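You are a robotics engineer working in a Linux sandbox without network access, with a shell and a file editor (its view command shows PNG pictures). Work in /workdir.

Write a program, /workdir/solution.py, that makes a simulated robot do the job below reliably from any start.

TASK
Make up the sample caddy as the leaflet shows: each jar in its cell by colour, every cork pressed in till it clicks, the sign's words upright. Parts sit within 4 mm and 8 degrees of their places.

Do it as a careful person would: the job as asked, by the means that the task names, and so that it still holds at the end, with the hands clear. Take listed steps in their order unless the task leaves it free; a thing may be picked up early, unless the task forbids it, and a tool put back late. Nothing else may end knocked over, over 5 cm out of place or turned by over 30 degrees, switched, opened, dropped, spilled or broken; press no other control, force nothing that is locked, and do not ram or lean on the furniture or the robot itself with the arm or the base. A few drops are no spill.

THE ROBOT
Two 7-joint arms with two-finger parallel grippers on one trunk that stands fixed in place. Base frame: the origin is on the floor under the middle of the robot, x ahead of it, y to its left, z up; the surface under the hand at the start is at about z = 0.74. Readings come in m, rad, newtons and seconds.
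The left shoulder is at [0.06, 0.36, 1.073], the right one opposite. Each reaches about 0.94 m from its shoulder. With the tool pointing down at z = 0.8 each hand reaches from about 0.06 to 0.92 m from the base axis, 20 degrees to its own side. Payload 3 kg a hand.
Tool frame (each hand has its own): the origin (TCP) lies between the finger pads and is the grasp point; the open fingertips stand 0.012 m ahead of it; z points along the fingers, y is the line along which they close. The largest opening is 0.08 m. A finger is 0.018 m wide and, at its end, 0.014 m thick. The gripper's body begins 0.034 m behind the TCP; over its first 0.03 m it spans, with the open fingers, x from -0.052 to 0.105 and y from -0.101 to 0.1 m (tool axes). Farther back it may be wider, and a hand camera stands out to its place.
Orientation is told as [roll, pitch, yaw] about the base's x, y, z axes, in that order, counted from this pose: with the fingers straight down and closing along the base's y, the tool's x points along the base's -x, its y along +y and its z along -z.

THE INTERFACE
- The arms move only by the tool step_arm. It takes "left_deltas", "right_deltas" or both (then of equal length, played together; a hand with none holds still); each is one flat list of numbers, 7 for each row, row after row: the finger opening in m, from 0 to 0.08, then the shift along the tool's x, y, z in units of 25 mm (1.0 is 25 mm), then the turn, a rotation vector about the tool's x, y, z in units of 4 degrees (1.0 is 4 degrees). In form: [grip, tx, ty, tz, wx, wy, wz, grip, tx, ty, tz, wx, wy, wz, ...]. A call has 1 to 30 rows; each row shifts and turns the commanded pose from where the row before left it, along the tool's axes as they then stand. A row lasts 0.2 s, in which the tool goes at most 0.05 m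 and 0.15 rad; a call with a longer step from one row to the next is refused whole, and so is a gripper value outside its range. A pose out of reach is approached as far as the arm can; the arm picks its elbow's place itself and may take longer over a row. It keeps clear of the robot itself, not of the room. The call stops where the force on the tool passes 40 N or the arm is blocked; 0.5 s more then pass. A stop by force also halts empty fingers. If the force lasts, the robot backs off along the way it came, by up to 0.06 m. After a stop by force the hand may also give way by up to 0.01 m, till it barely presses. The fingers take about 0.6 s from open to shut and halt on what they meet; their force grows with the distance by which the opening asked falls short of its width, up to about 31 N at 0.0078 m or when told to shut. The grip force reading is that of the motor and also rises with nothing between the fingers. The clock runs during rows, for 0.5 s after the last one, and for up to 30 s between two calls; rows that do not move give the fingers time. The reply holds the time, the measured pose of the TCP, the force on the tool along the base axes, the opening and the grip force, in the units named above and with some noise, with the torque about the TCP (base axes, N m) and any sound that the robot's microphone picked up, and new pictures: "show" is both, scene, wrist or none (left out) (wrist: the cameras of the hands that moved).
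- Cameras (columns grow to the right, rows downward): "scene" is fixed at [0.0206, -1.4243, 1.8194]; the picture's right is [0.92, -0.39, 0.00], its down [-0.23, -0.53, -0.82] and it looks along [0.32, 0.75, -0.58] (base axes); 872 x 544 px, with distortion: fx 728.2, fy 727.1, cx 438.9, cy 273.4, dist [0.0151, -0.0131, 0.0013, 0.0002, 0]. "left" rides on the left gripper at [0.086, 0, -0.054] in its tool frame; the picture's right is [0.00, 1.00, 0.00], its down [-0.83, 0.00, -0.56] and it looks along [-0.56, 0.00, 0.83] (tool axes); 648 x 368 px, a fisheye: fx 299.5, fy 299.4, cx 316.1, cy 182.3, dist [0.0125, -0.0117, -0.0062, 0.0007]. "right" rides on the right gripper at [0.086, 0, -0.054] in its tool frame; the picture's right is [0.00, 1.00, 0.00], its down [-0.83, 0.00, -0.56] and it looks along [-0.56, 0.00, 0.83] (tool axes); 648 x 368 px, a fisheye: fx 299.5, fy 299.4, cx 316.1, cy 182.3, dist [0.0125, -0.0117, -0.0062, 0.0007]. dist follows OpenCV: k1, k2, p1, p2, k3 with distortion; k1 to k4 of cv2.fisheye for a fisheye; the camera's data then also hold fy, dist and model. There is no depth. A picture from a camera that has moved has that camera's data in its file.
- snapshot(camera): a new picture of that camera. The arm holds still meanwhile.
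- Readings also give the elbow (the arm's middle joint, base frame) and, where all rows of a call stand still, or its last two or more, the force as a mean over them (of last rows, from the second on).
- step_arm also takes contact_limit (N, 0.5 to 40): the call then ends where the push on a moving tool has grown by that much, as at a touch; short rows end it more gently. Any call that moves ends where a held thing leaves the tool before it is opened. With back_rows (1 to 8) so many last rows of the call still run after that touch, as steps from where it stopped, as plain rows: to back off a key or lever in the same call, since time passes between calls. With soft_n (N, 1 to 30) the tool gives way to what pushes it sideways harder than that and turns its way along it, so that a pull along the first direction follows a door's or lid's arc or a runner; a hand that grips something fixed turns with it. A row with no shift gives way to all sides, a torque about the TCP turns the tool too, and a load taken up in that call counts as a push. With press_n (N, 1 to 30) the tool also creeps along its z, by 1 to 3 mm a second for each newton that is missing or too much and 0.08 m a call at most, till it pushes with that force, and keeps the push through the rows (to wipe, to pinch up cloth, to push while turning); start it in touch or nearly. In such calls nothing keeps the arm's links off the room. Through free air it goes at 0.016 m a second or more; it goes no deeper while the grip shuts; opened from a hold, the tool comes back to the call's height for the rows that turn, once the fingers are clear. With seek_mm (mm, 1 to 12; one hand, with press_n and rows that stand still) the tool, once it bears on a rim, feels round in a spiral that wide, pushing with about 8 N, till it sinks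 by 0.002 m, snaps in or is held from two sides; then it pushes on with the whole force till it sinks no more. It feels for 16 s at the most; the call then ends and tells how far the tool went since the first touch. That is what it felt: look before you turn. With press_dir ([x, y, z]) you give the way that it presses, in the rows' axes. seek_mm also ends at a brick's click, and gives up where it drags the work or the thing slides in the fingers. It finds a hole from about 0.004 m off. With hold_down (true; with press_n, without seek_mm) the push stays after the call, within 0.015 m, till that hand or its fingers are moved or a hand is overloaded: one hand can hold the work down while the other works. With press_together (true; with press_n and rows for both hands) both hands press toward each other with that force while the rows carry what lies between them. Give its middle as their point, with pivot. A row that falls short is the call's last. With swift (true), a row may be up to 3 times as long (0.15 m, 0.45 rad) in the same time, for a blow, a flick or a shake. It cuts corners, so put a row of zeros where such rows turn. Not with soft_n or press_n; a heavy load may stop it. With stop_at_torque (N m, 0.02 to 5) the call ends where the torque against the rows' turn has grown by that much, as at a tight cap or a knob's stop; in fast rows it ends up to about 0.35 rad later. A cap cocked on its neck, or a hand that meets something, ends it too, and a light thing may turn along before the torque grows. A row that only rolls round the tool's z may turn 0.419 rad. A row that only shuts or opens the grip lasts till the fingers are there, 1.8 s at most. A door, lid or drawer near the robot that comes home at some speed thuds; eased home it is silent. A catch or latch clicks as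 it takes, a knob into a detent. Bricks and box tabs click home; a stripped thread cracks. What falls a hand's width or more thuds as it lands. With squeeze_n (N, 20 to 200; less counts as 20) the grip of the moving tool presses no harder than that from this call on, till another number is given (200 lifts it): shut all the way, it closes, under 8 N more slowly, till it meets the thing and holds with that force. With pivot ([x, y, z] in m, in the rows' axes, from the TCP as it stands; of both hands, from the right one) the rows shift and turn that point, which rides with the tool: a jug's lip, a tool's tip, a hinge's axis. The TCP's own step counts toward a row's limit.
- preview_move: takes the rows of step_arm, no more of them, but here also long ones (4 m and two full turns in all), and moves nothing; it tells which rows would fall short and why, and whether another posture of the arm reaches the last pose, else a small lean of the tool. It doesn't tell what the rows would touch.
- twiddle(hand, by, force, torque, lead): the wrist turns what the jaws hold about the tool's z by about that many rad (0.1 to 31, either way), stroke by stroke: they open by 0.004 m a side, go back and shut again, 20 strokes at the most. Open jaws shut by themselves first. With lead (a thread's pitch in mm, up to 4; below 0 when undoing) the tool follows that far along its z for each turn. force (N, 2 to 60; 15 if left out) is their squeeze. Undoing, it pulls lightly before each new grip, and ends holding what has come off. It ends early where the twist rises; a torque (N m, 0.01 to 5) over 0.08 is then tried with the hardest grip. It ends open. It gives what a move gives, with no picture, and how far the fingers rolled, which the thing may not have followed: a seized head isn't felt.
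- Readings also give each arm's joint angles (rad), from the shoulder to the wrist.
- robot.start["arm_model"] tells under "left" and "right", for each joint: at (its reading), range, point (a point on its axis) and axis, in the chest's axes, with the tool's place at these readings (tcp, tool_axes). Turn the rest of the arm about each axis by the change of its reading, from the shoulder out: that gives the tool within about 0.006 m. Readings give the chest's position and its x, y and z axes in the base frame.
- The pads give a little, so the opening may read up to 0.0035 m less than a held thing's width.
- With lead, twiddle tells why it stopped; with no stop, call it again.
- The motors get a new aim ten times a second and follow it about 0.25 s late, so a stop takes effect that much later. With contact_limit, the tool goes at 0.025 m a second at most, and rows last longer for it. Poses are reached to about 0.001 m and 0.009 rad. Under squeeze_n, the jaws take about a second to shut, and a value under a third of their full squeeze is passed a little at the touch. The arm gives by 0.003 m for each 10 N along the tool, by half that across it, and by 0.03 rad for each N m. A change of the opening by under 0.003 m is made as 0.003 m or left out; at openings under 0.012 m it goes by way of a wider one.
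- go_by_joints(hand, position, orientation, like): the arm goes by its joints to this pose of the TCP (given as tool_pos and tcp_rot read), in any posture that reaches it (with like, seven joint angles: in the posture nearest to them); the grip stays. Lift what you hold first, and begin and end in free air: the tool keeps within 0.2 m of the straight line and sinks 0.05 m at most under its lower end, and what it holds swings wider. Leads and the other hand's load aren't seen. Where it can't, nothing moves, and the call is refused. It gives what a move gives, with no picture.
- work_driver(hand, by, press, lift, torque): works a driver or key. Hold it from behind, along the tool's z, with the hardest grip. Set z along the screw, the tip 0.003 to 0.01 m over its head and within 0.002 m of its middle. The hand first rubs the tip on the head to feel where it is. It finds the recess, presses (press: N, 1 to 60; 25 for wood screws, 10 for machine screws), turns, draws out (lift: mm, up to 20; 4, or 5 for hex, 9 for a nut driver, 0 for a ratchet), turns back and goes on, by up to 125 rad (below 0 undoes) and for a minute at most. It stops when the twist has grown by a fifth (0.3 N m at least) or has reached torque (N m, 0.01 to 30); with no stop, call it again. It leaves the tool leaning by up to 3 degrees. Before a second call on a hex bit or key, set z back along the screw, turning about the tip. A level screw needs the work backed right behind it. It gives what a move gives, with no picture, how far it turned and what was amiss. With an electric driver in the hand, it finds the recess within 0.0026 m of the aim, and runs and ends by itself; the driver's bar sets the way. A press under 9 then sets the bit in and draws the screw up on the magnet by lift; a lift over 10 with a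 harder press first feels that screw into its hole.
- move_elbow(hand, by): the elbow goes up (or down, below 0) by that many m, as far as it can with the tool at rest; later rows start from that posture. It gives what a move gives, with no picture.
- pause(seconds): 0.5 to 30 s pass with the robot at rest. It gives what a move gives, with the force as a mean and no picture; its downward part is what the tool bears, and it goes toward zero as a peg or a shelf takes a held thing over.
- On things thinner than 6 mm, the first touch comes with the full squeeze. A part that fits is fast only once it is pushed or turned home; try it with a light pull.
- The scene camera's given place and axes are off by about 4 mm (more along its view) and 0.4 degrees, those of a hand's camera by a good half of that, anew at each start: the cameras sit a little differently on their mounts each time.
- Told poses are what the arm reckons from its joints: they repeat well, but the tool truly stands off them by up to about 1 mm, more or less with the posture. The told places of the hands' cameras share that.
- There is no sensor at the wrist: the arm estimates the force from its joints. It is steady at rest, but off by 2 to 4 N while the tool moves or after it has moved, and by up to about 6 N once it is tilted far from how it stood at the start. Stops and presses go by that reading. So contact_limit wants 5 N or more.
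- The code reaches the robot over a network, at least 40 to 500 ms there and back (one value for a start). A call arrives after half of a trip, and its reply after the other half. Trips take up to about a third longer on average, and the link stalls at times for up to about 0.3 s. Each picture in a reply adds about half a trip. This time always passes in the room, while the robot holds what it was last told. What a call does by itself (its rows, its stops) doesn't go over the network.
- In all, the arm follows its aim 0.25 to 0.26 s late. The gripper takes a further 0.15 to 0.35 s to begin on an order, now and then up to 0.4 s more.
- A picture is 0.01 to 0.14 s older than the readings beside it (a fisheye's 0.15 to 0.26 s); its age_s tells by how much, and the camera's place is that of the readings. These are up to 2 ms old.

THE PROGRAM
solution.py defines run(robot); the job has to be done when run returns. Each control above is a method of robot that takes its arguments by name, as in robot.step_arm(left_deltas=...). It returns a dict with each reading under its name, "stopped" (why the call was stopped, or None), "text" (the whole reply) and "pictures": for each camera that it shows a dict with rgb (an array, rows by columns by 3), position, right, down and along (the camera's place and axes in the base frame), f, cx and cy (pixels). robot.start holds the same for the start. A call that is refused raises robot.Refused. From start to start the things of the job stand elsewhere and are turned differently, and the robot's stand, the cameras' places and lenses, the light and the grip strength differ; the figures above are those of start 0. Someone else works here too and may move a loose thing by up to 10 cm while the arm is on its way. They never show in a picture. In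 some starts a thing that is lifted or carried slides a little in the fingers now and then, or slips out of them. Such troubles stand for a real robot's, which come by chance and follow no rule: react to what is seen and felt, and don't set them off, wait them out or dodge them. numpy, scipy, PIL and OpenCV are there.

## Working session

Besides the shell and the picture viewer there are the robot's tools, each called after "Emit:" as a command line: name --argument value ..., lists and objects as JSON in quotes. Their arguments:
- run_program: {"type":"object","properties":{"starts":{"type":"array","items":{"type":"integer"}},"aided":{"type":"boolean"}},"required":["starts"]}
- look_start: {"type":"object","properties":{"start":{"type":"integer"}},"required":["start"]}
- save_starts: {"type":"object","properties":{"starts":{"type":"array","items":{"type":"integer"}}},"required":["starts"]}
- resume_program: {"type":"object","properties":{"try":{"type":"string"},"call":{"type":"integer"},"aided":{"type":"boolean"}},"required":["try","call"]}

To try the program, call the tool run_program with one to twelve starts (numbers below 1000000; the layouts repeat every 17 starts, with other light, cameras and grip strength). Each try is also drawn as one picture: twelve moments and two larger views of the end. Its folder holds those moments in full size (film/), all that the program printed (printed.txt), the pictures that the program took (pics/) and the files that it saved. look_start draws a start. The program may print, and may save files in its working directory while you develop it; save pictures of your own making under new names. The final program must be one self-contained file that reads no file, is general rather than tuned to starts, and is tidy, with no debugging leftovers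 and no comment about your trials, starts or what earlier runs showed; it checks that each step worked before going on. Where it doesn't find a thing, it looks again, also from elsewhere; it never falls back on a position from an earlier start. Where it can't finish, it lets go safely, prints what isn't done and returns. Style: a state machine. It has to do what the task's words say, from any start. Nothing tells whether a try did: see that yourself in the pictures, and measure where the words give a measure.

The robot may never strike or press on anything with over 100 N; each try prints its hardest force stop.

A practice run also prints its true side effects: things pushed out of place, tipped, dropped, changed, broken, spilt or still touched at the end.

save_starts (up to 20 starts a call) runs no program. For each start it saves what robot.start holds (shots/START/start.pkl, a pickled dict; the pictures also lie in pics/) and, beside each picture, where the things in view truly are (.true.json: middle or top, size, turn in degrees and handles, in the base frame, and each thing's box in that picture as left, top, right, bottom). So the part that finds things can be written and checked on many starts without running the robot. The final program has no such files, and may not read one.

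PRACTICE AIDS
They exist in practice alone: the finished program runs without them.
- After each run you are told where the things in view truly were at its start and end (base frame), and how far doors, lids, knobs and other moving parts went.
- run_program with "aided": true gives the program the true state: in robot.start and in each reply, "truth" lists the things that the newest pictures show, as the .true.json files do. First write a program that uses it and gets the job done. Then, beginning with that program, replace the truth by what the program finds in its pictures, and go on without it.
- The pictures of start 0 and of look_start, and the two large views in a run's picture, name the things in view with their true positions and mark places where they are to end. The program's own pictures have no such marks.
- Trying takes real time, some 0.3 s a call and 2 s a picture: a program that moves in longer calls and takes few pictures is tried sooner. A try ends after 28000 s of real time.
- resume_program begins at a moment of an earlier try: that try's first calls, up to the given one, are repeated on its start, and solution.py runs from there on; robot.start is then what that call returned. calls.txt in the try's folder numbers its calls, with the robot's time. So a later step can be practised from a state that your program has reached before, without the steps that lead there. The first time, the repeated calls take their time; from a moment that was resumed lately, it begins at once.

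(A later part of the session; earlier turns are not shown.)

```bash
cd /workdir; cat src/f_arm.py src/g_plan.py
```

```text
# ------------------------------------------------------------------ the robot

SWIVELS = (0, 0.3, -0.3, 0.6, -0.6)
STILL_ROWS = 3


class Trouble(Exception):
    """A step did not work out."""


class Thing:
    """Something on the table; `sure` is false while it has to be looked for."""

    def __init__(self, name, shape, pose=None):
        self.name, self.shape, self.pose = name, shape, pose
        self.sure = pose is not None

    @property
    def body(self):
        return self.shape, self.pose

    @property
    def centre(self):
        return apply(self.pose, self.shape.centre)

    def seen_at(self, pose):
        self.pose, self.sure = pose, True

    def missed(self, why):
        self.sure = False
        return Trouble(f"the {self.name} {why}")


class Chain:
    """An arm's joints, as the robot describes them. The third joint's angle is called the swivel."""

    # Balls that cover the forearm: how far each lies from the elbow toward the wrist, and their radii.
    SHARES, RADII = np.array([0, 0.5, 1]), np.array([0.13, 0.105, 0.09])

    def __init__(self, model, chest):
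        self.points, self.axes = apply(chest, model["point"]), unit(model["axis"]) @ chest[:3, :3].T
        self.rest, (self.low, self.high) = np.array(model["at"]), np.transpose(model["range"])
        self.tool = chest @ frame(model["tcp"], np.transpose(model["tool_axes"]))

    def forward(self, joints):
        """The tool's pose, and a point and a direction for each joint's axis."""
        pose, points, axes = np.eye(4), [], []
        for point, axis, change in zip(self.points, self.axes, joints - self.rest):
            points.append(apply(pose, point))
            axes.append(pose[:3, :3] @ axis)
            swing = rotation(axis * change)
            pose = pose @ frame(point - swing @ point, swing)
        return pose @ self.tool, np.array(points), np.array(axes)

    def solve(self, target, joints, swivel=None, rounds=8):
        """The joints that reach a pose by the least change, with a given swivel if any."""
        for _ in range(rounds):
            pose, points, axes = self.forward(joints)
            miss = np.r_[origin(target) - origin(pose), rotation_vector(target[:3, :3] @ pose[:3, :3].T)]
            slopes = np.hstack([np.cross(axes, origin(pose) - points), axes]).T
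            if swivel is not None:
                slopes, miss = np.vstack([slopes, np.eye(7)[2]]), np.r_[miss, swivel - joints[2]]
            if abs(miss).max() < 0.001:
                break
            change = slopes.T @ np.linalg.solve(slopes @ slopes.T + 1e-4 * np.eye(len(miss)), miss)
            joints = joints + change / max(1, abs(change).max() / 0.4)
        return joints

    def track(self, way, joints, swivel=None):
        return [joints := self.solve(pose, joints, swivel, 3) for pose in way]

    def strain(self, way, postures, obstacles):
        """Zero while the arm gets to each pose with its forearm free and its joints at ease; 1 is too much."""
        poses, points, _ = map(np.array, zip(*map(self.forward, postures)))
        postures = np.array(postures)
        balls = (points[:, 3:4] + self.SHARES[:, None] * (points[:, 4:5] - points[:, 3:4])).reshape(-1, 3)
        overlap = max((self.RADII - shape.distance(apply(inverse(pose), balls)).reshape(-1, 3)).max()
                      for shape, pose in obstacles)
        spare = np.minimum(postures - self.low, self.high - postures).min()
        miss = np.linalg.norm(poses[:, :3, 3] - np.array(way)[:, :3, 3], axis=1).max()
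        return (max(0, overlap / 0.02) + np.clip(1 - spare / 0.15, 0, 3) / 3 + max(0, miss / 0.015 - 0.2)
                + np.clip(abs(postures[:, 2]).max() - 0.7, 0, 0.5))


class Rig:
    """Both arms, the robot's latest reply, and whether a click has been heard."""

    def __init__(self, robot):
        self.robot, self.reply = robot, robot.start
        self.left, self.right = Arm(self, "left"), Arm(self, "right")
        self.arms = (self.left, self.right)
        self.clicked = False

    def other(self, arm):
        return self.left if arm is self.right else self.right

    def call(self, control, ways, **options):
        """Makes one call that takes arms along their ways, and takes note of what came of it."""
        try:
            self.reply = control(**options)
        except self.robot.Refused as refusal:
            raise Trouble(str(refusal)) from refusal
        self.clicked |= any(sound in self.reply["text"].partition("heard:")[2] for sound in ("snap", "click"))
        for arm, way in ways.items():
            arm.follow(way, pressing="press_n" in options)
        for arm in self.arms:
            if (lost := arm.lost_load()) and arm in ways:
                raise Trouble(f"the {lost.name} has slipped out of the fingers")

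    def play(self, ways, look=False, **options):
        """Takes arms through their lists of poses, a row for each; gives the new views, if any."""
        count = max(map(len, ways.values())) + STILL_ROWS * look
        ways = {arm: way + way[-1:] * (count - len(way)) for arm, way in ways.items()}
        for first in range(0, count, 30):
            parts = {arm: way[first:first + 30] for arm, way in ways.items()}
            rows = {f"{arm.side}_deltas": arm.rows(part) for arm, part in parts.items()}
            if look and first + 30 >= count:
                options["show"] = "wrist"
            self.call(self.robot.step_arm, parts, **rows, **options)
            if self.reply["stopped"]:
                break
        return [self.view(arm) for arm in ways if "show" in options]

    def view(self, arm):
        loads = [each.load.body for each in self.arms if each.load]
        return View(self.reply["pictures"][arm.side], arm.mount, arm.gains, [each.hand for each in self.arms] + loads)

    def travel(self, routes, look=False, step=0.04):
        """Moves arms through free air, each by way of its own list of poses."""
        views = self.play({arm: arm.way([arm.aim] + route, step) for arm, route in routes.items()}, look)
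        if self.reply["stopped"]:
            raise Trouble(self.reply["stopped"])
        for arm, route in routes.items():
            if np.linalg.norm(origin(arm.pose) - origin(route[-1])) > 0.025:
                raise Trouble(f"the {arm.side} hand fell short of its aim")
        return views


class Arm:
    """One arm: its readings, the pose it was last told (`aim`), and what it holds.

    `hold` is the load's pose in the tool frame.
    """

    def __init__(self, rig, side):
        self.rig, self.side = rig, side
        self.outward = 1 if side == "left" else -1
        chest = frame(rig.reply["chest position"], np.transpose(rig.reply["chest axes"]))
        self.chain = Chain(rig.reply["arm_model"][side], chest)
        self.shoulder = self.chain.points[0]
        self.aim, self.opening = self.pose, 0.08
        self.mount, self.gains = np.eye(4), white_balance(rig.reply["pictures"][side])
        self.load, self.hold, self.held_width = None, None, None
        self.first_view = View(rig.reply["pictures"][side], self.mount, self.gains, [])
        self.camera_in_tool = inverse(self.pose) @ self.first_view.told

    @property
    def pose(self):
        axes = Rotation.from_euler("xyz", self.rig.reply[f"{self.side}_tcp_rot"]).as_matrix()
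        return frame(self.rig.reply[f"{self.side}_tool_pos"], axes) @ turn(Y, 180)

    @property
    def joints(self):
        return np.array(self.rig.reply[f"{self.side}_joint angles"])

    @property
    def width(self):
        return self.rig.reply[f"{self.side}_gripper_width"]

    @property
    def hand(self):
        return hand_shape(round(1000 * self.width)), self.pose

    def bodies(self, pose, opening=None):
        """The hand and its load as they would be with the tool at a pose."""
        hand = hand_shape(round(1000 * (self.width if opening is None else opening))), pose
        return [hand] + ([(self.load.shape, pose @ self.hold)] if self.load else [])

    def imagined_view(self, pose, blockers):
        view = copy.copy(self.first_view)
        view.camera, view.blockers = pose @ self.camera_in_tool, self.bodies(pose) + blockers
        return view

    # ---- reach

    def attitude(self, pose):
        """The tool's swing from straight down and its yaw (rad), the yaw as the wrist can turn to it."""
        swing = swing_between(-Z, pose[:3, 2])[:3, :3]
        middle = heading(swing.T @ self.wrist(pose)[1]) - 45 * self.outward
        return np.r_[rotation_vector(swing)[:2], math.radians(middle + self.wrist_turn(pose))]

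    def wrist(self, pose):
        """The wrist's place from the shoulder, and the way from it to the tool's axis."""
        along = pose[:3, 2]
        flange = origin(pose) - 0.207 * along - self.shoulder
        out = unit(flange - along * (flange @ along))
        return flange - 0.088 * out, out

    def stretch(self, pose):
        """How far the wrist is from the shoulder; the straight arm spans 0.72 m."""
        return np.linalg.norm(self.wrist(pose)[0])

    def wrist_turn(self, pose):
        """About how far the last joint stands from the middle of its range."""
        return wrapped(heading(-self.wrist(pose)[1] @ pose[:3, :3]) + 45 * self.outward)

    def reaches(self, *poses):
        """A quick test of reach; `fits` is the thorough one."""
        return all(0.26 < self.stretch(pose) < 0.716 and abs(self.wrist_turn(pose)) < 152 for pose in poses)

    def fits(self, pose, obstacles):
        way = self.way([self.chain.tool, pose], 0.1, 0.3)
        postures = (self.chain.track(way + [pose], self.chain.rest, swivel)[-1:] for swivel in (None, *SWIVELS))
        return any(self.chain.strain([pose], posture, obstacles) < 0.05 for posture in postures)

    def strain(self, route, obstacles, swivel=None):
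        """The strain along a route, if the arm takes the given swivel at its first pose."""
        way = self.way(route)
        joints = self.chain.solve(route[0], self.chain.solve(route[0], self.joints), swivel)
        return self.chain.strain(way, self.chain.track(way, joints), obstacles)

    def effort(self, pose):
        return np.linalg.norm(self.attitude(pose) - self.attitude(self.aim))

    # ---- moves

    def way(self, route, step=0.04, swing=0.125):
        """A pose for each row, straight from the first pose of the route through the others."""
        poses = []
        for start, end in zip(route, route[1:]):
            before, after = (np.r_[origin(pose), self.attitude(pose)] for pose in (start, end))
            change = after - before
            count = math.ceil(max(np.linalg.norm(change[:3]) / step, np.linalg.norm(change[3:]) / swing, 0.1))
            for x, y, z, swing_x, swing_y, yaw in np.linspace(before, after, count + 1)[1:]:
                poses.append(frame((x, y, z), rotation((swing_x, swing_y, 0)) @ rotation(Z * yaw)) @ turn(Y, 180))
        return poses

    def rows(self, way):
        steps = [inverse(before) @ after for before, after in zip([self.aim] + way, way)]
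        return [float(value) for step in steps for value in
                (self.opening, *origin(step) / 0.025, *np.degrees(rotation_vector(step[:3, :3])) / 4)]

    def follow(self, way, pressing):
        """Brings the aim up to date after a call. A press shifts it unseen, which shows in the next free move."""
        reply, pose = self.rig.reply, self.pose
        if "commanded pose is now the measured" in reply["text"]:
            self.aim = pose
        elif reply["stopped"]:
            spots = [placed(end, origin(start) + share * (origin(end) - origin(start)))
                     for start, end in zip([self.aim] + way, way) for share in np.linspace(0, 1, 21)]
            self.aim = min(spots, key=lambda spot: np.linalg.norm(origin(spot) - origin(pose))
                           + 0.1 * np.linalg.norm(spot[:3, :3] - pose[:3, :3]))
        else:
            self.aim = way[-1]
        if not pressing and np.linalg.norm(reply[f"{self.side}_ft_force"]) < 6:
            if np.linalg.norm(origin(pose) - origin(self.aim)) > 0.0018:
                self.aim = placed(self.aim, origin(pose))
            if np.linalg.norm(rotation_vector(pose[:3, :3].T @ self.aim[:3, :3])) > 0.012:
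                self.aim = placed(pose, origin(self.aim))

    def go(self, *route, look=False, step=0.04):
        return self.rig.travel({self: list(route)}, look, step)

    def creep(self, target, limit=9, step=0.01):
        """Goes slowly to a pose and tells whether it got there without a touch."""
        self.rig.play({self: self.way([self.aim, target], step)}, contact_limit=limit)
        return not self.rig.reply["stopped"]

    def steer(self, target):
        """Moves by the measured miss, which is finer than aiming at the target itself."""
        swing = target[:3, :3] @ self.pose[:3, :3].T
        if np.linalg.norm(rotation_vector(swing)) < 0.004:
            swing = np.eye(3)
        self.go(frame(origin(self.aim) + origin(target) - origin(self.pose), swing @ self.aim[:3, :3]))

    def press(self, force, rows=2, **options):
        """Presses straight down."""
        down = [float(value) for value in self.aim[:3, :3].T @ -Z]
        self.rig.play({self: [self.aim] * rows}, press_n=force, press_dir=down, **options)

    def swivel_to(self, swivel):
        """Swings the elbow round, in steps so small that the tool stays where it is."""
        aim, start = self.aim, self.joints[2]
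        orientation = Rotation.from_matrix((aim @ turn(Y, 180))[:3, :3]).as_euler("xyz")
        for value in np.linspace(start, swivel, math.ceil(abs(swivel - start) / 0.45) + 1)[1:]:
            like = self.chain.solve(aim, self.joints, value)
            self.rig.call(self.rig.robot.go_by_joints, {self: [aim]}, hand=self.side, position=origin(aim).tolist(),
                          orientation=orientation.tolist(), like=like.tolist())

    # ---- the fingers

    def jaws(self, opening):
        """Opens or shuts the fingers; a jolt halts them, so after one they are told again."""
        self.opening = opening
        self.rig.play({self: [self.aim]})
        if self.rig.reply["stopped"]:
            self.rig.play({self: [self.aim]})

    def take(self, thing, hold):
        self.load, self.hold, self.held_width = thing, hold, self.width
        thing.seen_at(self.pose @ hold)

    def lost_load(self):
        """Keeps track of the load, and gives it if it has left the fingers."""
        load = self.load
        if load:
            load.pose = self.pose @ self.hold
            if self.width < 0.4 * self.held_width:
                self.load, load.sure = None, False
        return None if self.load else load

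    def release(self, opening):
        self.load = None
        self.jaws(opening)


# ------------------------------------------------------------------ planning

# The ways to sweep the table: the near and the far x, the height, the yaw and the lean.
SWEEPS = ((0.455, 0.70, 1.0, 0, 12), (0.44, 0.66, 1.03, 0, 25), (0.52, 0.72, 1.0, 35, 12), (0.52, 0.72, 1.0, -35, 12))
STANDING_TILTS = (0, 5, 10, 15, 20, 24)


def face_grip(point, flip, tilt=0):
    """A tool pose in a thing's frame that closes along its y; tilt above 0 lifts the camera."""
    return frame(point) @ turn(Z, flip) @ turn(Y, 180 + tilt)


def usual_grip(shape, outward):
    """The grip on the top of a plate or the spoon; each hand takes its own end of the sign and leans away from the other."""
    if shape is SIGN:
        return face_grip((-0.03 * outward, 0, SIGN.height - 0.008), 90 - 90 * outward, -30)
    return face_grip((0, 0, 0.094 if shape is SPOON else 0.037), 180)


def spun_like(pose, model):
    """A round thing's pose, turned about its own axis so that it lies as much like the model as it can."""
    return placed(swing_between(model[:3, 2], pose[:3, 2]) @ model, origin(pose))


def backed(pose, distance=0.06):
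    return pose @ shift(0, 0, -distance)


def looking_at(point, yaw, distance, steep=27):
    """A tool pose whose camera has the point in its free middle, `steep` degrees off the vertical."""
    pose = tool_pose(point, yaw, steep - 27, yaw)
    return pose @ turn(Y, -27) @ shift(0, 0, -distance) @ turn(Y, 27) @ shift(-0.086, 0, 0.054)


def centred_hold(shape, hold):
    """Where a thing comes to lie once the pads have closed on it from both sides."""
    grip_point = apply(inverse(hold), np.zeros(3))
    if shape not in (JAR, CORK):
        anchor, now = grip_point * (1, 0, 1), hold[:3, 1]
        wanted = Y * np.sign(now[1])
    elif by_its_ends(inverse(hold)):
        anchor, now = shape.centre, hold[:3, 2]
        wanted = Y * np.sign(now[1])
    else:
        anchor, now = grip_point * Z, hold[:3, 2]
        wanted = now * (1, 0, 1)
    about = frame(apply(hold, anchor))
    hold = about @ swing_between(now, wanted) @ inverse(about) @ hold
    return moved(hold, -Y * apply(hold, anchor)[1])


def round_grips(shape, pose):
    """Tool poses, in its own frame, that take a jar or a cork; the plainest first."""
    lean, top_side = angle(pose[:3, 2], Z), heading(pose[2, :3])
    if lean < 40:
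        top = shape.height - 0.0015 * (shape is CORK)
        return [face_grip((0, 0, top - 0.00006 * abs(tilt)), spin, tilt)
                for tilt in (0, 10, -10, 20, -20, 30, 40, 47, 52) for spin in range(0, 360, 10)]
    if lean > 140:
        return [face_grip(shape.centre, spin, 180 + tilt) for tilt in (45, 35, 20) for spin in range(0, 360, 15)]
    waist, backs = ((0, 0, 0.030), (-0.002, 0.002)) if shape is JAR else ((0, 0, 0.016), (0.002, 0.005))
    across = [face_grip(waist, roll, lean - slant) @ turn(Z, flip) for roll in (0, 15, -15, 30, -30)
              for slant in (45, 35, 25, 50, 10, 0, -15, -30, -45) for flip in (0, 180)]
    by_ends = [face_grip(shape.centre, roll, 90) @ turn(Z, flip)
               for roll in (0, 15, -15, 30, -30, 45, -45) for flip in (90, -90)]
    return [backed(turn(Z, top_side) @ grip, back) for grip in across + by_ends for back in backs]


def by_its_ends(grip):
    return abs(grip[2, 1]) > 0.7


def bent_grip(grip, changes):
    """A grip on a round thing after three turns and two shifts, each from -1 to 1 of what the pads forgive."""
    slack = 20 if by_its_ends(grip) else 9
    return grip @ frame(axes=rotation(np.radians(changes[:3] * (slack, 12, slack)))) @ shift(
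        0.004 * changes[3], 0, -0.004 * changes[4])


def setting_pose(shape, hold, tilt):
    """The tool's pose that rests a round load at a tilt on the origin, with the least lean of the hand."""
    axis = (turn(Y, 180) @ hold)[:3, 2]
    tool = turn(unit(np.cross(axis, Z)), angle(axis, Z) - tilt) @ turn(Y, 180)
    return moved(tool, -apply(tool @ hold, shape.centre) * (1, 1, 0) - Z * lowest([(shape, tool @ hold)]))


def can_stand(shape, grip):
    """Whether a grip lets the hand set a round thing down so nearly upright that it falls on its foot."""
    tool = setting_pose(shape, inverse(grip), STANDING_TILTS[-1])
    return lowest([(hand_shape(50), tool)]) > 0.004


def width_in(shape, grip):
    """The opening that just goes round a thing."""
    return 2 * abs(apply(inverse(grip), shape.skin)[:, 1]).max()


def free_spots(views, area, half_sizes, wanted):
    """Spots of bare table with that much room about them, the nearest to the wanted one first."""
    spots, bare = colour_map(views, "table", TABLE + 0.008, area)
    window = np.ones([2 * round(size / 0.005) + 1 for size in half_sizes], np.uint8)
    solid = cv2.medianBlur((bare > 0.5).astype(np.uint8), 3)
    free = spots[cv2.erode(solid, window, borderValue=0) > 0] * (1, 1, 0) + TABLE * Z
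    return free[np.argsort(np.linalg.norm(free[:, :2] - wanted, axis=1))]
```

```bash
cd /workdir; cat src/h_scene.py src/c_parts.py; cat dev/rec.py dev/hook.py
```

```text
# ------------------------------------------------------------------ what stands where

class Stage(enum.Enum):
    LOOSE = enum.auto()
    PUT_IN = enum.auto()
    PRESSED = enum.auto()
    DONE = enum.auto()


class Part(Thing):
    """A thing that goes into the caddy: its seat there, and how far above it it first meets a rim."""

    def __init__(self, name, shape, seat, entry, colour=None, in_rack=None):
        super().__init__(name, shape)
        self.seat, self.entry, self.colour = seat, entry, colour
        self.rack_seat = self.in_rack = in_rack
        self.stage = Stage.LOOSE
        self.searches = self.hard_grips = self.set_downs = self.shifts = self.insertions = self.presses = 0


def cell(colour):
    column, row = CELLS[colour]
    x, y = CAVITY_MIDDLE
    return shift(x + (1 - column) * CELL_PITCH, y + (0.5 - row) * CELL_PITCH, CADDY_FLOOR)


class Scene:
    """What is known of the table, and the looks that keep it true."""

    def __init__(self):
        self.caddy, self.rack, self.leaflet = Thing("caddy", CADDY), Thing("rack", RACK), Thing("leaflet", LEAFLET)
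        middle = shift(*CAVITY_MIDDLE, CADDY_FLOOR)
        self.dividers = [Part("long divider", LONG_DIVIDER, middle, 0.030, in_rack=shift(0, -0.045, 0))]
        for name, side, y in (("first", -1, -0.135), ("second", 1, -0.09)):
            seat = middle @ shift(side * CELL_PITCH / 2, 0, 0) @ turn(Z, -90)
            self.dividers.append(Part(f"{name} short divider", SHORT_DIVIDER, seat, 0.030, in_rack=shift(0, y, 0)))
        self.jars = {colour: Part(f"{colour} jar", JAR, cell(colour), 0.040, colour) for colour in CELLS}
        self.corks = [Part(f"cork of the {colour} jar", CORK, cell(colour) @ ON_JAR, 0.009, colour) for colour in CELLS]
        self.spoon = Part("spoon", SPOON, shift(*SPOON_HOLE, CADDY_FLOOR), 0.030, in_rack=shift(0.15, -0.05, 0))
        self.sign = Part("sign", SIGN, shift(*SLOT_MIDDLE, CADDY_FLOOR), 0.030, in_rack=np.eye(4))
        self.parts = [*self.dividers, *self.jars.values(), *self.corks, self.spoon, self.sign]
        self.loose_corks, self.room, self.boards = [], [], []
        self.area, self.overview = None, []
        self.empty_spots = []

    def bodies(self, *leaving_out):
        """All things of known place, as (shape, pose) pairs."""
        things = [self.caddy, self.rack, self.leaflet, *self.parts, *self.loose_corks]
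        return [thing.body for thing in things if thing.sure and thing not in leaving_out]

    def near(self, thing):
        """The bodies that could hide a thing."""
        return [(shape, pose) for shape, pose in self.bodies(thing)
                if shape.distance(apply(inverse(pose), thing.centre[None]))[0] < thing.shape.radius + 0.06]

    def ground_under(self, spot, margin):
        """The heights at which something may stand at a spot."""
        inside = -min(JAR_BOARD.distance(apply(inverse(pose), [(*spot[:2], TABLE + 0.004)]))[0]
                      for pose in self.boards + [self.rack.pose])
        return [BOARD] if inside > 0.0039 else [TABLE, BOARD] if inside > -margin else [TABLE]

    def on_rack(self, thing):
        return JAR_BOARD.distance(apply(inverse(self.rack.pose), [(*thing.centre[:2], TABLE + 0.004)]))[0] < 0

    def set_caddy(self, pose):
        for part in self.parts:
            if part.stage is not Stage.LOOSE:
                part.pose = pose @ inverse(self.caddy.pose) @ part.pose
        self.caddy.seen_at(pose)

    def set_rack(self, pose):
        self.rack.seen_at(pose)
        for part in self.parts:
            if part.in_rack is not None:
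                part.seen_at(pose @ part.in_rack)

    def see_caddy(self, views):
        score, pose = settle(CADDY, self.caddy.pose, views, 0.008, (-2, 0, 2), self.near(self.caddy))
        if score < 0.45:
            raise self.caddy.missed("is not where it was")
        self.set_caddy(pose)

    def see_rack(self, views):
        score, pose = settle(RACK, self.rack.pose, views, 0.012, (-3, 0, 3), self.near(self.rack))
        if score < 0.4:
            raise self.rack.missed("is not where it was")
        self.set_rack(pose)

    def see_leaflet(self, views):
        others = self.bodies(self.leaflet)
        if self.leaflet.sure:
            score, pose = settle(LEAFLET, self.leaflet.pose, views, 0.012, others=others)
        else:
            score, pose = find_leaflet(views, self.area, origin(self.rack.pose)[0] + 0.015, others)
        if score > 0.5:
            self.leaflet.seen_at(pose)

    def see_jar(self, jar, views):
        score, pose = find_jar(jar.colour, views, self.area)
        if score > ROUND_MATCH:
            jar.seen_at(pose)

    def doubt(self, shape, pose):
        """A finding counts for less where a hand has already found nothing."""
        return 0.08 * sum(np.linalg.norm(apply(pose, shape.centre) - spot) < 0.02 for spot in self.empty_spots)

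    def see_corks(self, views):
        """Adds the corks that the pictures show to the loose ones."""
        found = distinct((score - self.doubt(CORK, pose), pose) for score, pose in find_corks(views, self.area, self.bodies()))
        self.loose_corks += [Thing("cork", CORK, pose) for score, pose in found if score > ROUND_MATCH]

    def see_fallen(self, part, views, spot, reach):
        """Finds a plate or the spoon about a spot, and turns its frame so that its y points upward."""
        shape, others = part.shape, self.bodies(part) + [(JAR_BOARD, pose) for pose in self.boards]
        twins = [apply(pose, shape.centre) for other, pose in others if other is shape]
        likely = [part.pose] if part.sure else [self.rack.pose @ part.rack_seat, self.caddy.pose @ part.seat]
        score, pose = best((score - self.doubt(shape, pose), pose)
                           for score, pose in find_fallen(shape, likely, spot, reach, views, others)
                           if all(np.linalg.norm(apply(pose, shape.centre) - twin) > 0.01 for twin in twins))
        if score < 0.55:
            raise part.missed("is not found")
        part.seen_at(pose @ turn(Z, 180 * (pose[2, 1] < 0)))

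    def see_round(self, thing, views):
        """Measures a loose jar or cork; tells whether it stands plainly upright."""
        shape, others, foot = thing.shape, self.near(thing), lowest([thing.body])
        grounds = self.ground_under(thing.centre, 0.03) + [foot] * bool(foot > BOARD + 0.004)
        score, pose = find_round(shape, thing.centre, views, 0.016, others, grounds)
        if (score < ROUND_MATCH or gap((shape, pose), others) < -0.006
                or colour_share(shape, pose, views, thing.colour if shape is JAR else "tan") < 0.2):
            self.empty_spots.append(thing.centre)
            raise thing.missed("is not where it was")
        centre = apply(pose, shape.centre)
        standing = best(settle(shape, shift(*centre[:2], height), views, 0.006, others=others)
                        for height in self.ground_under(centre, 0.008))
        upright = angle(pose[:3, 2], Z) < 12 and standing[0] > score - 0.06
        thing.seen_at(standing[1] if upright else pose)
        return upright

    def see_load(self, arm, views):
        """The load's pose as the pictures show it.

        It can slide and swing in the fingers. From one side that is hard to tell, so it is
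        believed only on strong evidence, or once the part has failed to go in.
        """
        part, tool, others = arm.load, arm.pose, self.near(arm.load)
        shape, axes = part.shape, tool[:3, :3]

        def refined(poses, offsets, freedom):
            pose = fit(shape, search(shape, poses, views, offsets, others)[1], views, np.array(freedom), axes, others)
            return match(shape, pose, views, others=others)[0], pose

        two_sides = len(views) > 1
        along = 0.003 if shape in DIVIDERS else 0.0002 if shape in (CORK, SPOON) else 0.002
        score, pose = refined([tool @ arm.hold], grid((1.5 * along, 0.002, 0), 0.001) @ axes.T,
                              (along, 0.001, 0.0006, 0.3, 0.3, 0.3))
        if shape not in DIVIDERS and (part.insertions or shape is not SPOON):
            middle = tool @ shift(0, (inverse(tool) @ pose - arm.hold)[1, 3], 0)
            slides = (grid((0.010, 0, 0.012), 0.001) @ axes.T if two_sides else
                      np.outer(np.arange(-8 if part.insertions else 0, 14), -0.001 * Z))
            slid = refined([middle @ turn(Y, swing) @ arm.hold for swing in sorted(range(-24, 25, 2), key=abs)],
                           slides, (along, 0.001, 0.001, 0.3, 1, 0.3))
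            if slid[0] > score + (0.06 if two_sides or part.insertions else 0.22):
                return slid[1]
        return pose


# ------------------------------------------------------------------ the things of the job

TABLE = 0.740
BOARD = 0.748

# The caddy's frame lies on the table under its middle: x toward the spoon, y toward the sign.
CADDY_FLOOR, CADDY_TOP = 0.014, 0.044
CAVITY_X, CAVITY_Y = (-0.088, 0.056), (-0.055, 0.040)
CAVITY_MIDDLE = (-0.016, -0.0075)
CELL_PITCH = 0.049
SLOT_MIDDLE = (-0.016, 0.056)
SPOON_HOLE = (0.080, -0.0075)

# The leaflet's view from above: (column from the spoon's end, row from the sign's side).
CELLS = {"red": (0, 0), "yellow": (1, 0), "green": (2, 0),
         "blue": (0, 1), "orange": (1, 1), "purple": (2, 1)}

LEAFLET_LEAN = 28
TABLE_COLOUR = (60, 81, 66)

# Middle and half width of the hue in degrees, then the ranges of saturation and value.
COLOURS = {
    "red": (1, 12, (0.50, 1), (0.12, 1)),
    "orange": (23, 8, (0.68, 1), (0.25, 1)),
    "yellow": (49, 10, (0.62, 1), (0.20, 1)),
    "green": (118, 22, (0.39, 1), (0.10, 1)),
    "blue": (222, 18, (0.35, 1), (0.12, 1)),
    "purple": (277, 28, (0.22, 1), (0.10, 1)),
    "tan": (34, 12, (0.20, 0.66), (0.25, 1)),
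    "wood": (29, 14, (0.28, 0.8), (0.10, 1)),
    "table": (137, 40, (0.13, 0.45), (0.08, 1)),
    "white": (0, 180, (0, 0.2), (0.3, 1)),
    "dark": (0, 180, (0, 0.35), (0, 0.22)),
}


def caddy_shape():
    xs, ys, up = (-0.098, 0.098), (-0.065, 0.065), (0, CADDY_TOP)
    walls = [box(xs, ys, (0, CADDY_FLOOR))]
    walls += [box(xs, pair, up) for pair in zip(ys, CAVITY_Y)]
    walls += [box(pair, ys, up) for pair in zip(xs, CAVITY_X)]
    (x, y), half = SLOT_MIDDLE, np.array([-1, 1])
    lines = rectangle(xs, ys, CADDY_TOP) + rectangle(CAVITY_X, CAVITY_Y, CADDY_TOP)
    lines += rectangle(x + 0.0655 * half, y + 0.0019 * half, CADDY_TOP)
    lines += rectangle(CAVITY_X, CAVITY_Y, CADDY_FLOOR) + circle(*SPOON_HOLE, CADDY_TOP, 0.0055)
    return Blocks(walls, lines)


def rack_shape():
    """The rack's frame lies on its board under the sign, with the axes of the plates."""
    rails = [box((-0.083, 0.083), (y - 0.009, y + 0.009), (0, height))
             for y, height in ((0, 0.025), (-0.045, 0.012), (-0.09, 0.012), (-0.135, 0.012))]
    solids = rails + [box((0.133, 0.167), (-0.067, -0.033), (0, 0.025))]
    board = box((-0.10, 0.20), (-0.305, 0.025), (TABLE - BOARD, 0))
    return Blocks(solids + [board], sum(map(box_edges, solids + [board]), []), 0.008)


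def leaflet_shape():
    """The sheet's rim, its printed border and the easel's foot; the frame leans with it, at its lower left corner."""
    lines = [((0, y, 0), apply(turn(Y, -LEAFLET_LEAN), (0.12, y, 0))) for y in (0, -0.42)]
    for inset in (0, 0.01):
        lines += path((0, -inset, 0.3), (0, -inset, inset), (0, inset - 0.42, inset), (0, inset - 0.42, 0.3))
    return Blocks([box((0, 0.25), (-0.42, 0), (0, 0.42))], lines, 0.008)


def plate_figure(plate, marked, plain):
    xs, zs = (-plate.length / 2, plate.length / 2), (0, plate.height)
    return Figure(0.003, [[[(x, z) for x in xs] for z in zs], [[(x, z) for z in zs] for x in xs]], marked, plain)


def divider_figure(plate, notches, low, high):
    """A divider is plain but for its notches."""
    ends = (-plate.length / 2, *notches, plate.length / 2)
    return plate_figure(plate, [[(x, low), (x, high)] for x in notches],
                        [[(a + 0.008, z), (b - 0.008, z)] for a, b in zip(ends, ends[1:]) for z in (0.01, 0.02, 0.03)])


def spoon_figure():
    handle = [(-0.005, 0.077), (-0.005, 0.002), (0, -0.001), (0.005, 0.002), (0.005, 0.077)]
    bowl = [(0.0125 * math.sin(a), 0.0945 - 0.016 * math.cos(a)) for a in np.linspace(0, 2 * math.pi, 25)]
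    return Figure(0.010, [[handle], [bowl]], [bowl], [[(x, 0.01), (x, 0.07)] for x in (-0.017, 0.017)])


@functools.lru_cache(maxsize=None)
def hand_shape(opening_mm):
    """The fingers, the gripper's body, its camera and the wrist, in the tool frame."""
    solids = [box((-0.034, 0.034), (-0.103, 0.103), (-0.11, -0.034)),
              box((0.034, 0.105), (-0.02, 0.02), (-0.08, -0.036)),
              box((-0.052, 0.052), (-0.052, 0.052), (-0.26, -0.055))]
    for side in (-1, 1):
        for across, zs in (((0, 0.0145), (-0.007, 0.012)), ((0.004, 0.023), (-0.014, -0.003)),
                           ((0.010, 0.036), (-0.034, -0.011))):
            solids.append(box((-0.009, 0.009), side * (np.add(across, opening_mm / 2000)), zs))
    return Blocks(solids)


CADDY = caddy_shape()
RACK = rack_shape()
JAR_BOARD = Blocks([RACK.boxes[-1]], box_edges(RACK.boxes[-1]), 0.008)
LEAFLET = leaflet_shape()
LONG_DIVIDER = Plate(0.151, 0.040, 0.002)
SHORT_DIVIDER = Plate(0.102, 0.040, 0.002)
DIVIDERS = (LONG_DIVIDER, SHORT_DIVIDER)
SIGN = Plate(0.130, 0.115)
JAR = Lathe([(0.0198, 0), (0.0213, 0.002), (0.0213, 0.0405), (0.0155, 0.0465), (0.0155, 0.060)],
            [(0.0208, 0.0005), (0.0155, 0.060), (0.0123, 0.060)])
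CORK = Lathe([(0.0112, 0), (0.012, 0.009), (0.016, 0.0091), (0.016, 0.0215), (0.0147, 0.023)],
             [(0.0112, 0), (0.0158, 0.0091), (0.0155, 0.0225)], 0.0025)
SPOON = Lathe([(0.002, 0), (0.005, 0.004), (0.005, 0.075), (0.012, 0.085), (0.012, 0.099), (0.003, 0.109)],
              [(0.003, 0.001)])
ON_JAR = shift(0, 0, 0.051)
FINGERTIPS = 0.012
PLATE_WIDTHS = (0.001, 0.005)

# The leans from upright at which round things come to rest.
TILTS = {JAR: (0, 20, 90), CORK: (0, 20, 62, 92, 180)}

FIGURES = {
    LONG_DIVIDER: divider_figure(LONG_DIVIDER, (-CELL_PITCH / 2, CELL_PITCH / 2), 0.019, 0.038),
    SHORT_DIVIDER: divider_figure(SHORT_DIVIDER, (0,), 0.002, 0.021),
    SIGN: plate_figure(SIGN, *([[(-0.048, z), (0.048, z)] for z in zs] for zs in ((0.093, 0.101), (0.014, 0.035, 0.055)))),
    SPOON: spoon_figure(),
}

# The heights at which a fallen plate may lie: the table, a board, the rails, the caddy, dividers, corks.
LEVELS = (TABLE, BOARD, BOARD + 0.012, BOARD + 0.025, TABLE + CADDY_TOP, BOARD + 0.040, TABLE + 0.088)

# How near to its seat the hand takes a part at most, and how near shows that the part has gone in.
DEPTHS = {LONG_DIVIDER: (0.0, 0.010), SHORT_DIVIDER: (0.016, 0.019), JAR: (-0.001, 0.012),
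          CORK: (0.0, 0.0055), SPOON: (-0.002, 0.005), SIGN: (-0.002, 0.005)}


"""dev only: records replies so that a run can be replayed offline"""
import pickle, time, cv2, numpy as np
def pack(r):
    r=dict(r)
    if r.get('pictures'):
        r['pictures']={k:{**v,'rgb':cv2.imencode('.png',np.asarray(v['rgb']),[cv2.IMWRITE_PNG_COMPRESSION,1])[1]} for k,v in r['pictures'].items()}
    return r
def unpack(r):
    r=dict(r)
    if r.get('pictures'):
        r['pictures']={k:{**v,'rgb':cv2.imdecode(v['rgb'],1)} for k,v in r['pictures'].items()}
    return r
class Rec:
    def __init__(s,robot,resume=None):
        s._old=[]; start=robot.start
        if resume:
            s._old=[l for l in load(resume[0]) if 'refused' not in l[2]][:resume[1]+1]; start=unpack(s._old[0][2])
        s._r=robot; s.start=start; s.Refused=robot.Refused; s._f=open('log.pkl','wb'); s.n=0; s.last=start; s.diverged=[]
        pickle.dump(('start',{},pack(start),time.time()),s._f); s._f.flush()
    def __getattr__(s,name):
        f=getattr(s._r,name)
        def call(**kw):
            if s.n+1<len(s._old):
                s.n+=1; l=s._old[s.n]; pickle.dump(l,s._f); s._old[s.n]=None
                for k,v in kw.items():
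                    if k.endswith('deltas') and (len(v)!=len(l[1].get(k,[])) or np.abs(np.subtract(v,l[1][k])).max()>.02): s.diverged.append(s.n); print('diverged',s.n) if len(s.diverged)<3 else 0
                s.last=unpack(l[2]); return s.last
            try: r=f(**kw)
            except s.Refused as e:
                pickle.dump((name,kw,{'refused':str(e)},time.time()),s._f); s._f.flush(); raise
            s.n+=1; s.last=r
            pickle.dump((name,kw,pack(r),time.time()),s._f); s._f.flush()
            return r
        return call
def load(run):
    out=[]
    with open(run+'/log.pkl','rb') as f:
        while True:
            try: out.append(pickle.load(f))
            except EOFError: return out
# ---- dev hook (appended to the program while developing)
import sys, os, time, traceback
sys.path.insert(0,'/workdir/dev')
from rec import Rec
_RESUME=None; _LOG=[None]; _T0=time.process_time(); _J=[None]
def log(*a):
    j=_J[0]; r=j.rig.robot if j else None
    s='[%3d %5.1f c%.0f] '%(getattr(r,'n',0), j.rig.reply['time_s'] if j else 0, time.process_time()-_T0)+' '.join(str(x) for x in a)
    _LOG[0].write(s+'\n'); _LOG[0].flush()
def _f(v,n=1): return '['+' '.join('%.*f'%(n,x) for x in np.ravel(v))+']'
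def _p(P): return 'None' if P is None else _f(origin(P)*1000)+' tilt %.1f yaw %.1f'%(angle(P[:3,2],Z),heading(P[:,0]))
def _true(thing):
    j=_J[0]; key={'caddy':'caddy','jar':'jar','cork':'cork','spoon':'spoon','sign':'sign','divider':'divider'}
    k=[v for kk,v in key.items() if kk in thing.name.split(' of ')[0]]
    tr=[t for t in j.rig.reply.get('truth',[]) if k and k[0] in t['name']]
    if not tr: return ''
    t=min(tr,key=lambda t:np.linalg.norm(thing.centre-t['centre'])); d=(thing.centre-t['centre'])*1000
    return ' | vs truth %s tilt %s yaw %s'%(_f(d),t['tilt'],t['yaw']) if np.linalg.norm(d)<40 else ''
def _wrap(owner,name,after=None,before=None):
    f=getattr(owner,name) if not isinstance(owner,dict) else owner[name]
    def g(*a,**k):
        c=before(*a,**k) if before else None
        r=f(*a,**k)
        if after: after(r,c,*a,**k)
        return r
    if isinstance(owner,dict): owner[name]=g
    else: setattr(owner,name,g)
def _play(r,c,rig,ways,look=False,**o):
    t=rig.reply; ex=[l for l in t['text'].split('\n') if not l.startswith(('time_s','left_','right_','chest','left joints','right joints','pictures','stops so far'))]
    for arm,w in ways.items():
        log('  play',arm.side[0],len(w),'L' if look else '',{k:v for k,v in o.items() if k!='press_dir'} or '',_f(origin(arm.pose)*1000),'err',_f((origin(arm.pose)-origin(arm.aim))*1000),_f(np.degrees(rotation_vector(arm.pose[:3,:3]@arm.aim[:3,:3].T)),2),'w %.1f'%(arm.width*1000),'F',t[arm.side+'_ft_force'],'j3 %.1f'%arm.joints[2],_true(arm.load) if arm.load else '')
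    ex=[l[:110].replace('the force on the tool changed by as much as was asked;','TOUCH').split(' the commanded pose')[0] for l in ex if l]
    if ex: log('    TEXT',ex)
_wrap(Rig,'play',_play)
_wrap(globals(),'settle',lambda r,c,shape,pose,*a,**k: log('    settle %.2f'%r[0],_p(r[1]),'moved',_f((origin(r[1])-origin(pose))*1000)))
_wrap(globals(),'find_round',lambda r,c,*a,**k: log('    round %.2f'%r[0],_p(r[1])))
_wrap(globals(),'fit_mount',lambda r,c,*a,**k: log('    mount',_f(origin(r[0])*1000,2),_f(np.degrees(rotation_vector(r[0][:3,:3])),2),_p(r[1])))
_wrap(globals(),'find_corks',lambda r,c,*a,**k: [log('    cork %.2f'%s,_p(P)) for s,P in r])
def _sl(r,c,j,arm,views,*a,**k):
    d=inverse(c); h=inverse(arm.pose)@r; t=Thing(arm.load.name,arm.load.shape,r); log('  see_load',len(views),t.name,'score %.2f'%match(*t.body,views,others=j.near(arm.load))[0],'slid',_f((apply(h,t.shape.centre)-apply(c,t.shape.centre))*1000),_f(np.degrees(rotation_vector((h@d)[:3,:3]))),_true(t),'| was',_true(arm.load)[11:])
_wrap(Scene,'see_load',_sl,lambda j,arm,*a,**k: arm.hold)
_wrap(Scene,'see_round',lambda r,c,j,t,*a,**k: log('  see_round',t.name,r,_p(t.pose),_true(t)))
_wrap(Job,'cramped_grip',lambda r,c,j,arm,t: log('  cramped',r and ('lean %.0f>%.0f st %.3f open %.0f ends %d'%(angle((t.pose@r[0])[:3,2],-Z),heading((t.pose@r[0])[:3,2]),arm.stretch(t.pose@r[0]),r[1]*1000,by_its_ends(r[0])))))
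_wrap(Job,'way_for_rack',lambda r,c,j,*a: log('  way_for_rack',r and _f((r[-1]-origin(j.scene.rack.pose))*1000)))
_wrap(Scene,'see_caddy',lambda r,c,j,*a,**k: log('  see_caddy',_true(j.caddy)))
_wrap(Arm,'swivel_to',lambda r,c,a,s: log('  swivel',a.side,'%.2f -> %.2f got %.2f'%(c,s,a.joints[2]),_f((origin(a.pose)-origin(a.aim))*1000)),lambda a,s:a.joints[2])
for _n in ('tamp','pass_sign','sink','watch','start_in_slot','square_up','set_down','slide_rack'):
    if hasattr(Job,_n): _wrap(Job,_n,lambda r,c,*a,_n=_n,**k: log('  <',_n,r if _n=='tamp' else ''),lambda *a,_n=_n,**k: log('  >',_n))
for _s in State:
    _n=_s.name.lower()
    if hasattr(Job,_n) and _n!='choose': _wrap(Job,_n,None,lambda j,_n=_n: log('==',_n,j.part.name if j.part else ''))
Job.TIME_LIMIT=1700
_ti=Trouble.__init__
def _tinit(s,*a): log('TROUBLE',*a); _ti(s,*a)
Trouble.__init__=_tinit
def run(robot,logfile='log.txt'):
    _LOG[0]=open(logfile,'w')
    j=Job(Rec(robot,_RESUME) if logfile=='log.txt' else robot); _J[0]=j
    try: j.run()
    except Exception:
        log(traceback.format_exc()); print('EXC',traceback.format_exc().splitlines()[-1][:200])
    log('END')
```

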